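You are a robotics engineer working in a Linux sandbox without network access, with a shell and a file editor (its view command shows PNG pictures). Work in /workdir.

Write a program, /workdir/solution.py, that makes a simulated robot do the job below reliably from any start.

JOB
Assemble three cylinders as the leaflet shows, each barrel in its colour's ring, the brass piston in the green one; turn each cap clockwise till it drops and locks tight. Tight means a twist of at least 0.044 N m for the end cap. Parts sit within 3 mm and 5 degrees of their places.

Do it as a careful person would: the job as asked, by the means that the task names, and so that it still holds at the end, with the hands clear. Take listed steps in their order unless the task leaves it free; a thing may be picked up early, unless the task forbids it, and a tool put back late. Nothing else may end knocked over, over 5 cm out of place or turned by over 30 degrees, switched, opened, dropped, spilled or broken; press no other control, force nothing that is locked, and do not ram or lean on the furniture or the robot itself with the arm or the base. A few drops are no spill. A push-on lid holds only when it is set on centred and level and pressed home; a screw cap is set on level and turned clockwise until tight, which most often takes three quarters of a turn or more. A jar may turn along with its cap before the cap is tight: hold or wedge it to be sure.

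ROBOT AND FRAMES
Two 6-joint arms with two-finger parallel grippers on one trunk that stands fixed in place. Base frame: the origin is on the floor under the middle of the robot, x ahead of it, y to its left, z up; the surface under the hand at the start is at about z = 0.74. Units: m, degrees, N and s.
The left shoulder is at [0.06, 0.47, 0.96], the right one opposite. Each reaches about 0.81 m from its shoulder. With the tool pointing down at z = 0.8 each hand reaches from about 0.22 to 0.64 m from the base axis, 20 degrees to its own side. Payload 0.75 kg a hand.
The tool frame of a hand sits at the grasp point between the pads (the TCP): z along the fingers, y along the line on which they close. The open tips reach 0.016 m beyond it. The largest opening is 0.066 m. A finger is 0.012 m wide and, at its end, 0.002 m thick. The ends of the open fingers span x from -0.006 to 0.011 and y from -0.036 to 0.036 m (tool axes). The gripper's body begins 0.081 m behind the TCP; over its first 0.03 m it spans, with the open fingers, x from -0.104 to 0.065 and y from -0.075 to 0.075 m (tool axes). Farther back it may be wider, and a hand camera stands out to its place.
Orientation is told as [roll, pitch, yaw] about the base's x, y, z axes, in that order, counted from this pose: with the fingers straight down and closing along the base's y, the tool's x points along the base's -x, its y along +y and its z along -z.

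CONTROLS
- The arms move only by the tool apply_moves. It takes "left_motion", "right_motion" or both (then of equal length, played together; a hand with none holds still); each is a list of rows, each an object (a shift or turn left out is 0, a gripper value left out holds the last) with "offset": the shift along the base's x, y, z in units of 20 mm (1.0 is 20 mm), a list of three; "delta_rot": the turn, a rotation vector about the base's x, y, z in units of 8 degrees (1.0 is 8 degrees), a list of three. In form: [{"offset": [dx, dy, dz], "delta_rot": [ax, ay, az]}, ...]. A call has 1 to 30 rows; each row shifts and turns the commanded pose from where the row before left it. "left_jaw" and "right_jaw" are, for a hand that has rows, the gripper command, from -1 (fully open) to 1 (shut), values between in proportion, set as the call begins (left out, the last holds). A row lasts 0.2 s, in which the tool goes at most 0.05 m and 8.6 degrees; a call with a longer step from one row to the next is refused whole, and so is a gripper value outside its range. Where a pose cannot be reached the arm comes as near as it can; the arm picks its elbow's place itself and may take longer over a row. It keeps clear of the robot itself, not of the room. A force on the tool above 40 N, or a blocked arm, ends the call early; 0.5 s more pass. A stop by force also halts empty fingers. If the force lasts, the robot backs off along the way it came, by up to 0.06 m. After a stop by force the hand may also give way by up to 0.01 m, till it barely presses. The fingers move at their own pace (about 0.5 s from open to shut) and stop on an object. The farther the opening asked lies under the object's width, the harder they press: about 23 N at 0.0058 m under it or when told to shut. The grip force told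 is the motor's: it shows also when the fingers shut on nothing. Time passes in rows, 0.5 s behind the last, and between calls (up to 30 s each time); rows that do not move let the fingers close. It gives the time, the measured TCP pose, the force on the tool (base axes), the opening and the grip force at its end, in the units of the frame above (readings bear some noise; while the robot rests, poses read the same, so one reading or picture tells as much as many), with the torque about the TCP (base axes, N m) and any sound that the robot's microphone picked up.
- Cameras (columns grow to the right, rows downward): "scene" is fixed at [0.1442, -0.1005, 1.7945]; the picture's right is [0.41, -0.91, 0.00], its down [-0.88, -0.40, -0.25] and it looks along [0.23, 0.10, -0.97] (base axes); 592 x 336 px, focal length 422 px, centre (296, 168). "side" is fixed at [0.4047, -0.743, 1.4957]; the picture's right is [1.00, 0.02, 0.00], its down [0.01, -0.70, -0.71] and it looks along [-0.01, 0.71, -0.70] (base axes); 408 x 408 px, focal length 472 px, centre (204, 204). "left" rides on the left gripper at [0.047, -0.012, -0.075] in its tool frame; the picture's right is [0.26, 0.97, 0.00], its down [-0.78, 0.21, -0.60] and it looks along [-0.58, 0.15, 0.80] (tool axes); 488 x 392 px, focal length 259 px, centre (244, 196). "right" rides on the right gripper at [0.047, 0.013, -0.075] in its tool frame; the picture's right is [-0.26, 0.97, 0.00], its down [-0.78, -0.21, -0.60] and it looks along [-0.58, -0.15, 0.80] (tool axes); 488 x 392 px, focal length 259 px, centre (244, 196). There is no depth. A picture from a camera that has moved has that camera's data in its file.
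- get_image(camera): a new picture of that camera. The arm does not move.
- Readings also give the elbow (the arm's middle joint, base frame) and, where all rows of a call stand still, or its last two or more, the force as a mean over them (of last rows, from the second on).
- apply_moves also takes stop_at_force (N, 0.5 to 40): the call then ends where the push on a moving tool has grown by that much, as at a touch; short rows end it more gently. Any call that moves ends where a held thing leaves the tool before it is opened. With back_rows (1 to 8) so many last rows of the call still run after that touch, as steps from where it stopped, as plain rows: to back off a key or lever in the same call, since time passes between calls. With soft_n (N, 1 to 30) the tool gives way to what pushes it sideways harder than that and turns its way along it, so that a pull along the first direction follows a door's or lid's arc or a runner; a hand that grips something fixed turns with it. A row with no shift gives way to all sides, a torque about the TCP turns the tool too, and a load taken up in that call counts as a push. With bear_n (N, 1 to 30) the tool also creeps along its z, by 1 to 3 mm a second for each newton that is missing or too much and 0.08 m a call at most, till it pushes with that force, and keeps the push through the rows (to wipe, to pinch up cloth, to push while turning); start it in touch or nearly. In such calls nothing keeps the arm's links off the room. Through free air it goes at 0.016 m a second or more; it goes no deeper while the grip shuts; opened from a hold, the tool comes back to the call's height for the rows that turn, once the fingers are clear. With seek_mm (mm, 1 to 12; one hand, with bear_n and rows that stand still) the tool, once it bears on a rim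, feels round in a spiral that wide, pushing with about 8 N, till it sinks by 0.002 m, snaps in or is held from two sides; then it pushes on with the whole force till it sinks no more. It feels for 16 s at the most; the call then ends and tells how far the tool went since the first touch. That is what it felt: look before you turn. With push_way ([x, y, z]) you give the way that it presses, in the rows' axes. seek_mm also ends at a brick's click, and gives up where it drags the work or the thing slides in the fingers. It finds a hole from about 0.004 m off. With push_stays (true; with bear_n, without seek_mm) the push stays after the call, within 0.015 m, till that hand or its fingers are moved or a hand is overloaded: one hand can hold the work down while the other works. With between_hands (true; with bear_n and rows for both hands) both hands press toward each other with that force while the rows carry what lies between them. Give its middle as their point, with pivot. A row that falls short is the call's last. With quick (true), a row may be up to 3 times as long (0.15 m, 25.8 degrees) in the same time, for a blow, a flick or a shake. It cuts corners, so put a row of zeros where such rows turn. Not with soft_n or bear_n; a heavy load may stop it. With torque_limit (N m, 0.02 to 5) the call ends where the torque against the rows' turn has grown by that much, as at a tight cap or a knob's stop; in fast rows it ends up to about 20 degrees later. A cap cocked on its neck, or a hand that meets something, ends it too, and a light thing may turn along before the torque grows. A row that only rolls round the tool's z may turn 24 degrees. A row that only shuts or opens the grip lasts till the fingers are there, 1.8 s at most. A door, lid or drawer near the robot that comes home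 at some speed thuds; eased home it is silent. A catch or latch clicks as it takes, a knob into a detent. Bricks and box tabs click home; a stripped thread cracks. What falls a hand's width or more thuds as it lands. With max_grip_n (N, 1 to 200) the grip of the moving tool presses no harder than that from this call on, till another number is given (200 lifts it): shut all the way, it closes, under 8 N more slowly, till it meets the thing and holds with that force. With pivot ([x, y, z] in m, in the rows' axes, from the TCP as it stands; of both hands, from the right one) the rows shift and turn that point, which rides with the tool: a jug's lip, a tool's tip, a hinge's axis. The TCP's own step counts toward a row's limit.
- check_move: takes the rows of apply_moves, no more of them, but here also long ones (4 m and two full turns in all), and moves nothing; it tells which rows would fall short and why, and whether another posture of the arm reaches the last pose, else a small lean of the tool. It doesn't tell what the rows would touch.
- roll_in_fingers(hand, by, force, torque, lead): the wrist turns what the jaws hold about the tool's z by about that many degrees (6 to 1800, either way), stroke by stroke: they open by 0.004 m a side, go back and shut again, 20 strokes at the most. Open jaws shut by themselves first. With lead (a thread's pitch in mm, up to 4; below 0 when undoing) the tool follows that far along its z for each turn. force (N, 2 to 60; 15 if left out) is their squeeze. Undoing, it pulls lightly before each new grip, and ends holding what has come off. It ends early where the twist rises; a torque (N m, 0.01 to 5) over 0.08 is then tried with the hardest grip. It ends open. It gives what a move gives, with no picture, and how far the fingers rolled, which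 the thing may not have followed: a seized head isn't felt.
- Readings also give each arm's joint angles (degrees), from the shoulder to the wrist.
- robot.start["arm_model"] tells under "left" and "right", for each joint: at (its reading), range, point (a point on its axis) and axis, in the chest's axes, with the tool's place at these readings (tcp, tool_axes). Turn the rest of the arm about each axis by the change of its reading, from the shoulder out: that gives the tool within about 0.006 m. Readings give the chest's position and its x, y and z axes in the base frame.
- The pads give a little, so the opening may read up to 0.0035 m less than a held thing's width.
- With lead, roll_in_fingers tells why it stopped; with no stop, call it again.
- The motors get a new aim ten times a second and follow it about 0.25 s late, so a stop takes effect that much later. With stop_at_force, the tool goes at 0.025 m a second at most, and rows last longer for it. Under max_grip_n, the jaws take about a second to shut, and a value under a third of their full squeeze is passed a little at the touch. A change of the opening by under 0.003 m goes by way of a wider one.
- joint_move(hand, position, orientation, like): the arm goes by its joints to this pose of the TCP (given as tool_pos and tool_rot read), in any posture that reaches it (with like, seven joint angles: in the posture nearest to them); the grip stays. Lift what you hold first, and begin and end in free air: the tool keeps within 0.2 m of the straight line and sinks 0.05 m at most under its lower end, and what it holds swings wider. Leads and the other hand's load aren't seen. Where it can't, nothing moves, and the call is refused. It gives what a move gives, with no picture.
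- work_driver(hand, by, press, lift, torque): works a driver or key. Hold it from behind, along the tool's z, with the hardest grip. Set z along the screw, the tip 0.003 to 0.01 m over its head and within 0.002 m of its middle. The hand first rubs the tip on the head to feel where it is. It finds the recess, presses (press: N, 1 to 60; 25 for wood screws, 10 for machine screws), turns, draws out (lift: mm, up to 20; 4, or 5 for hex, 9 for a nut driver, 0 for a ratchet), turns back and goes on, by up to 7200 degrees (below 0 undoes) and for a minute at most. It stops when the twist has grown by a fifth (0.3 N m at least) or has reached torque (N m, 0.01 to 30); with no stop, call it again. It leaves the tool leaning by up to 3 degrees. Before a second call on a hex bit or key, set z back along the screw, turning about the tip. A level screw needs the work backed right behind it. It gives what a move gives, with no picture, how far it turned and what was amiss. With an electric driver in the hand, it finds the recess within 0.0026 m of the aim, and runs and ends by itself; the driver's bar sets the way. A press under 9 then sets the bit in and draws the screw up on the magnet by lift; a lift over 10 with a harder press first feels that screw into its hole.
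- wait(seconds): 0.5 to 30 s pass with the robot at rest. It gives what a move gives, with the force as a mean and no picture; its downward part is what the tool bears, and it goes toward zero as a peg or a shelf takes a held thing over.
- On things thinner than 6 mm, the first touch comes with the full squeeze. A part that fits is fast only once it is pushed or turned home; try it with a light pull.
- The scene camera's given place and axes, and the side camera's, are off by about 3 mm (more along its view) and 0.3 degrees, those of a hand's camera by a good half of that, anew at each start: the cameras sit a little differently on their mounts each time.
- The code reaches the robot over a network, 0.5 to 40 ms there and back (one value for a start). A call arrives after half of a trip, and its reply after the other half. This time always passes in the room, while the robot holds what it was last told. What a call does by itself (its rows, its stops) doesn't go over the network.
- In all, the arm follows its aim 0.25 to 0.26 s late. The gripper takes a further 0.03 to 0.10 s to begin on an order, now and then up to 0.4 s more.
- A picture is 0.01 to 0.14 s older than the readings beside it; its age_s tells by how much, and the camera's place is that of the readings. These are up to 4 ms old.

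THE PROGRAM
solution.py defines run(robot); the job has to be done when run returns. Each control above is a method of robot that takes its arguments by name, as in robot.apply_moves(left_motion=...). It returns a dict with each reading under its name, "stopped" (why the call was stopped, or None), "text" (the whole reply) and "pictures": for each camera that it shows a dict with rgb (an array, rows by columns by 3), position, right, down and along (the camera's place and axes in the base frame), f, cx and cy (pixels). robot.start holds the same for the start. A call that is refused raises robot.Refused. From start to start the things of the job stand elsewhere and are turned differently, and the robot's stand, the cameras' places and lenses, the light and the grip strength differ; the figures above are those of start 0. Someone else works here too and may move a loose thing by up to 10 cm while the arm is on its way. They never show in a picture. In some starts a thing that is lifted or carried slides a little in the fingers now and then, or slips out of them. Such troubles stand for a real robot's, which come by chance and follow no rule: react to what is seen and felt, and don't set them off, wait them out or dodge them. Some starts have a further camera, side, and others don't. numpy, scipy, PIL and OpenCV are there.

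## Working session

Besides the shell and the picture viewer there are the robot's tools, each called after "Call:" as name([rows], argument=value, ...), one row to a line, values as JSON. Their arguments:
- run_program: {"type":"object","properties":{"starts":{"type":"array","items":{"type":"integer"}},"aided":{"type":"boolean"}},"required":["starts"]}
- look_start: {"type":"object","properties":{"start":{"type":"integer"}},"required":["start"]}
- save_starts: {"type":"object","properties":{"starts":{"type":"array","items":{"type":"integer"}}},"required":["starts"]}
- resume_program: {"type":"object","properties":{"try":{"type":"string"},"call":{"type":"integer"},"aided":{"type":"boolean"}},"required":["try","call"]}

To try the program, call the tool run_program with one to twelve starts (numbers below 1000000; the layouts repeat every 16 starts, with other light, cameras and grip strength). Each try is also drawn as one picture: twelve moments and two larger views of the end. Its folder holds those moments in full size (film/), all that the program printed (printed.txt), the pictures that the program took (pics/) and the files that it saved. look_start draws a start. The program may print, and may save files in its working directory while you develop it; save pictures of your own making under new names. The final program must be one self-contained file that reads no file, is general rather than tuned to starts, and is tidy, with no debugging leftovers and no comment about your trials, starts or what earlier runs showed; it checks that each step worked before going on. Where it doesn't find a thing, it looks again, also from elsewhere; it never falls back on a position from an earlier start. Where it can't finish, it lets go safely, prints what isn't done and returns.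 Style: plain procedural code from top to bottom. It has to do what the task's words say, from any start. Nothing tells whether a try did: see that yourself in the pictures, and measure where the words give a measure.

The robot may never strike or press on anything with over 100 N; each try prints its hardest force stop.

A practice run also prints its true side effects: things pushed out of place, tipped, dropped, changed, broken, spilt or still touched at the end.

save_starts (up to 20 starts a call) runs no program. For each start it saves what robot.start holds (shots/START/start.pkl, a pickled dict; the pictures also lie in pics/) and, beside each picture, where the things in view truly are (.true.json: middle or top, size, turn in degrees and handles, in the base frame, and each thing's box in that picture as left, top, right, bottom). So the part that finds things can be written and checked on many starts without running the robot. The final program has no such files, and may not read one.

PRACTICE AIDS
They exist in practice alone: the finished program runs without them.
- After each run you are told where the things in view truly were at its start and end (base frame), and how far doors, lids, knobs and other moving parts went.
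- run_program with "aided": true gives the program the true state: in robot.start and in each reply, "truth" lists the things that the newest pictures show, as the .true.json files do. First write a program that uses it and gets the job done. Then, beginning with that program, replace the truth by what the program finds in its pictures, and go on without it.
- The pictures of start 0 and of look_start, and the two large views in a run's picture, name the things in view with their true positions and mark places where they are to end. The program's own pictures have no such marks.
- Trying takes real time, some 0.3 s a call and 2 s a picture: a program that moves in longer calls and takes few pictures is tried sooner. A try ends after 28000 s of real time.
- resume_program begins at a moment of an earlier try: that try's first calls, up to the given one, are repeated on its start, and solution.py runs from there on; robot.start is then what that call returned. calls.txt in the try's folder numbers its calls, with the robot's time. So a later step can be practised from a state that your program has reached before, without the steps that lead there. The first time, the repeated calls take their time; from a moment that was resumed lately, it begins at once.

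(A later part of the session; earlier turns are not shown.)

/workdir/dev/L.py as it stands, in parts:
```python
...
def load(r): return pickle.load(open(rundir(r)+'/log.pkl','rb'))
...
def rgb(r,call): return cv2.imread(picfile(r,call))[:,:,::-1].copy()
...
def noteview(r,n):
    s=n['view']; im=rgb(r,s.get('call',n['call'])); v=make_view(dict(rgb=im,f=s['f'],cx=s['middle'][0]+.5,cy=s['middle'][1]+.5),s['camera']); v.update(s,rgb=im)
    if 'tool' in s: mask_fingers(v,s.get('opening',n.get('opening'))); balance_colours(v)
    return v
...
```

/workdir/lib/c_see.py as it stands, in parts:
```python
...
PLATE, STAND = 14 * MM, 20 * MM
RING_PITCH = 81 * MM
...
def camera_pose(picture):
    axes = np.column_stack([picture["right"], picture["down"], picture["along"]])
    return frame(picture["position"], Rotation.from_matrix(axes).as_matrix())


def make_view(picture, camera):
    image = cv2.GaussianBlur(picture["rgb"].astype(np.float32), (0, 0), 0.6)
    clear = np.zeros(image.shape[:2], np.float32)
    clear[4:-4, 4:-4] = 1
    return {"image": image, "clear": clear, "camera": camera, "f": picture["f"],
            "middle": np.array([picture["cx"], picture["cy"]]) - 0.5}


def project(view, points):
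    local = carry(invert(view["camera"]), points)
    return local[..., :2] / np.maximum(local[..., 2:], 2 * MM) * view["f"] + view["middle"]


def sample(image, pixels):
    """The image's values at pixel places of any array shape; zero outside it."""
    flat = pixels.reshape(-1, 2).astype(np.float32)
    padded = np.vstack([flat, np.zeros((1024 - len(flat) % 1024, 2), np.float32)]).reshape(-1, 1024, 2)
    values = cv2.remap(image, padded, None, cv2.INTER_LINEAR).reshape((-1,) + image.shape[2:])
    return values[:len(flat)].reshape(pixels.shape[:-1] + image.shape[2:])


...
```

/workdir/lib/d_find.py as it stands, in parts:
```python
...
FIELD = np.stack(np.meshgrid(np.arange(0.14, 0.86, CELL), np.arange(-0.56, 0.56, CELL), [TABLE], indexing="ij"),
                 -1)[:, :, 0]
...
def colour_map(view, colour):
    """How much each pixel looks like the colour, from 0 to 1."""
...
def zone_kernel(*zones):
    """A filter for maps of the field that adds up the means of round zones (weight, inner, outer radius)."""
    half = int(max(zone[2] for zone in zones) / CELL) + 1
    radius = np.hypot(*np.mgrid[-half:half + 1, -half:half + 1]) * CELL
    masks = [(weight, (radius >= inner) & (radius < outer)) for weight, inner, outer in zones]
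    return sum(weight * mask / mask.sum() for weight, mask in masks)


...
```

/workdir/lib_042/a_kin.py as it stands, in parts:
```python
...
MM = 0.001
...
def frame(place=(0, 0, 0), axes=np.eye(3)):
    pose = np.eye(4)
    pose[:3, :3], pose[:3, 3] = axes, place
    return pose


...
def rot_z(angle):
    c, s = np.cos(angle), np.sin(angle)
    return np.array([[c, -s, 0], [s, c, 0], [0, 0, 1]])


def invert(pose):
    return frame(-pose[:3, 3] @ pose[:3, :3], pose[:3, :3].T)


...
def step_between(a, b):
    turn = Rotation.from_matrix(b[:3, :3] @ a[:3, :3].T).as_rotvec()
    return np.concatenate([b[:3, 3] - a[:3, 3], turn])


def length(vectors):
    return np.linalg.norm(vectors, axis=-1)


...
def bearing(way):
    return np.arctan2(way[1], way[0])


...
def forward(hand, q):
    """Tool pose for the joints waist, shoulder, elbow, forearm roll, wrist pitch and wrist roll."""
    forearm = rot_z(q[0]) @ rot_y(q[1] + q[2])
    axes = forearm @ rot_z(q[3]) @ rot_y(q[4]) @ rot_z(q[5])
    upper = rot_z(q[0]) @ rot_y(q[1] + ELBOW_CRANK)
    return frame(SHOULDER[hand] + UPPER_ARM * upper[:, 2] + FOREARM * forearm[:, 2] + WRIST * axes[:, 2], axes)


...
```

View /workdir/dev/m2.png

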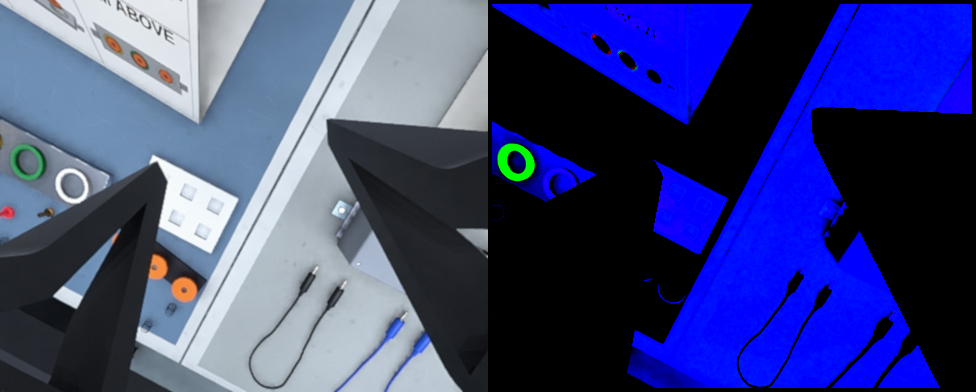

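```bash
cd /workdir/dev && cat > t63.py <<'EOF'
from L import *
def scores(view):
    pixels = project(view, FIELD + (0, 0, PLATE + 7 * MM))
    kernel = zone_kernel((1, 20 * MM, 28 * MM), (-1, 0, 15 * MM), (-1, 32 * MM, 36 * MM))
    green, yellow = (cv2.filter2D(np.sqrt(sample(colour_map(view, colour), pixels)), -1, kernel).ravel() for colour in ("green", "yellow"))
    places = FIELD.reshape(-1, 3) + (0, 0, PLATE); middle = places[green.argmax()]
    yellow *= abs(length(places - middle) - RING_PITCH) < 8 * MM
    return green.max(),yellow.max(),frame(middle, rot_z(bearing(places[yellow.argmax()] - middle) - np.pi / 2))
out=[]
for d in sorted(sum([glob.glob('/workdir/runs/%s*'%a) for a in sys.argv[1:]],[])):
    r=d.split('/')[-1]; D=load(r); m=[n for n in D['notes'] if n['tag']=='mat'][0]
    for i,l in enumerate(D['log'][:m['call']]):
        if l[0]=='get_image' and l[1]['camera']=='scene':
            p=dict(l[2]['pictures']['scene'],rgb=rgb(r,i+1)); g,y,j=scores(make_view(p,camera_pose(p))); s=step_between(m['jig'],j)/U
            out.append((r,0,g,y,length(s[:3]),length(s[3:])))
    for n in D['notes']:
        if n['tag']=='survey':
            v=noteview(r,n); c=n['view']['call']; h=D['log'][c-1][1]['camera']
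            v['camera']=forward(h,v['q'])@invert(v['tool'])@v['camera']
            g,y,j=scores(v); s=step_between(m['jig'],j)/U
            out.append((r,c,g,y,length(s[:3]),length(s[3:])))
pickle.dump(out,open('t63.pkl','wb'))
A=np.array([o[1:] for o in out]); ok=(A[:,3]<60)&(A[:,4]<20); acc=(A[:,1]>=.25)&(A[:,2]>=.15)
for nm,k in (('scene',A[:,0]==0),('hand',A[:,0]>0)):
    print(nm,k.sum(),'accepted',(k&acc).sum(),'right',(k&acc&ok).sum(),'green',np.percentile(A[k&acc&ok,1],[0,5,50]),'yellow',np.percentile(A[k&acc&ok,2],[0,2,5,10,25,50]),'max dev',A[k&acc&ok,3:].max(0))
for o,a,k in zip(out,acc,ok):
    if a and not k: print(o[0],o[1],np.array(o[2:]))
print('near', np.sort(A[~ok&(A[:,1]>=.25)&~acc,2])[-8:])
EOF
python3 t63.py 035 037 040 041 044
```

```text
scene 43 accepted 41 right 41 green [0.41 0.5  0.84] yellow [0.51 0.51 0.52 0.56 0.68 0.87] max dev [4.08 1.51]
hand 570 accepted 363 right 356 green [0.26 0.45 0.74] yellow [0.15 0.17 0.19 0.25 0.47 0.67] max dev [58.85  9.43]
035_start6 28 [ 0.5   0.16 11.45 41.41]
037_start32 28 [ 0.53  0.15  7.3  36.51]
040_start45 12 [ 0.7   0.39 61.58  0.01]
040_start54 28 [ 0.54  0.16 10.15 41.82]
041_start57 12 [ 0.73  0.49 61.66  1.68]
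041_start64 28 [ 0.52  0.16 11.26 38.14]
044_start11013 20 [  0.66   0.17  32.64 176.93]
near [0.09 0.09 0.1  0.11 0.13 0.14 0.14 0.14]
```

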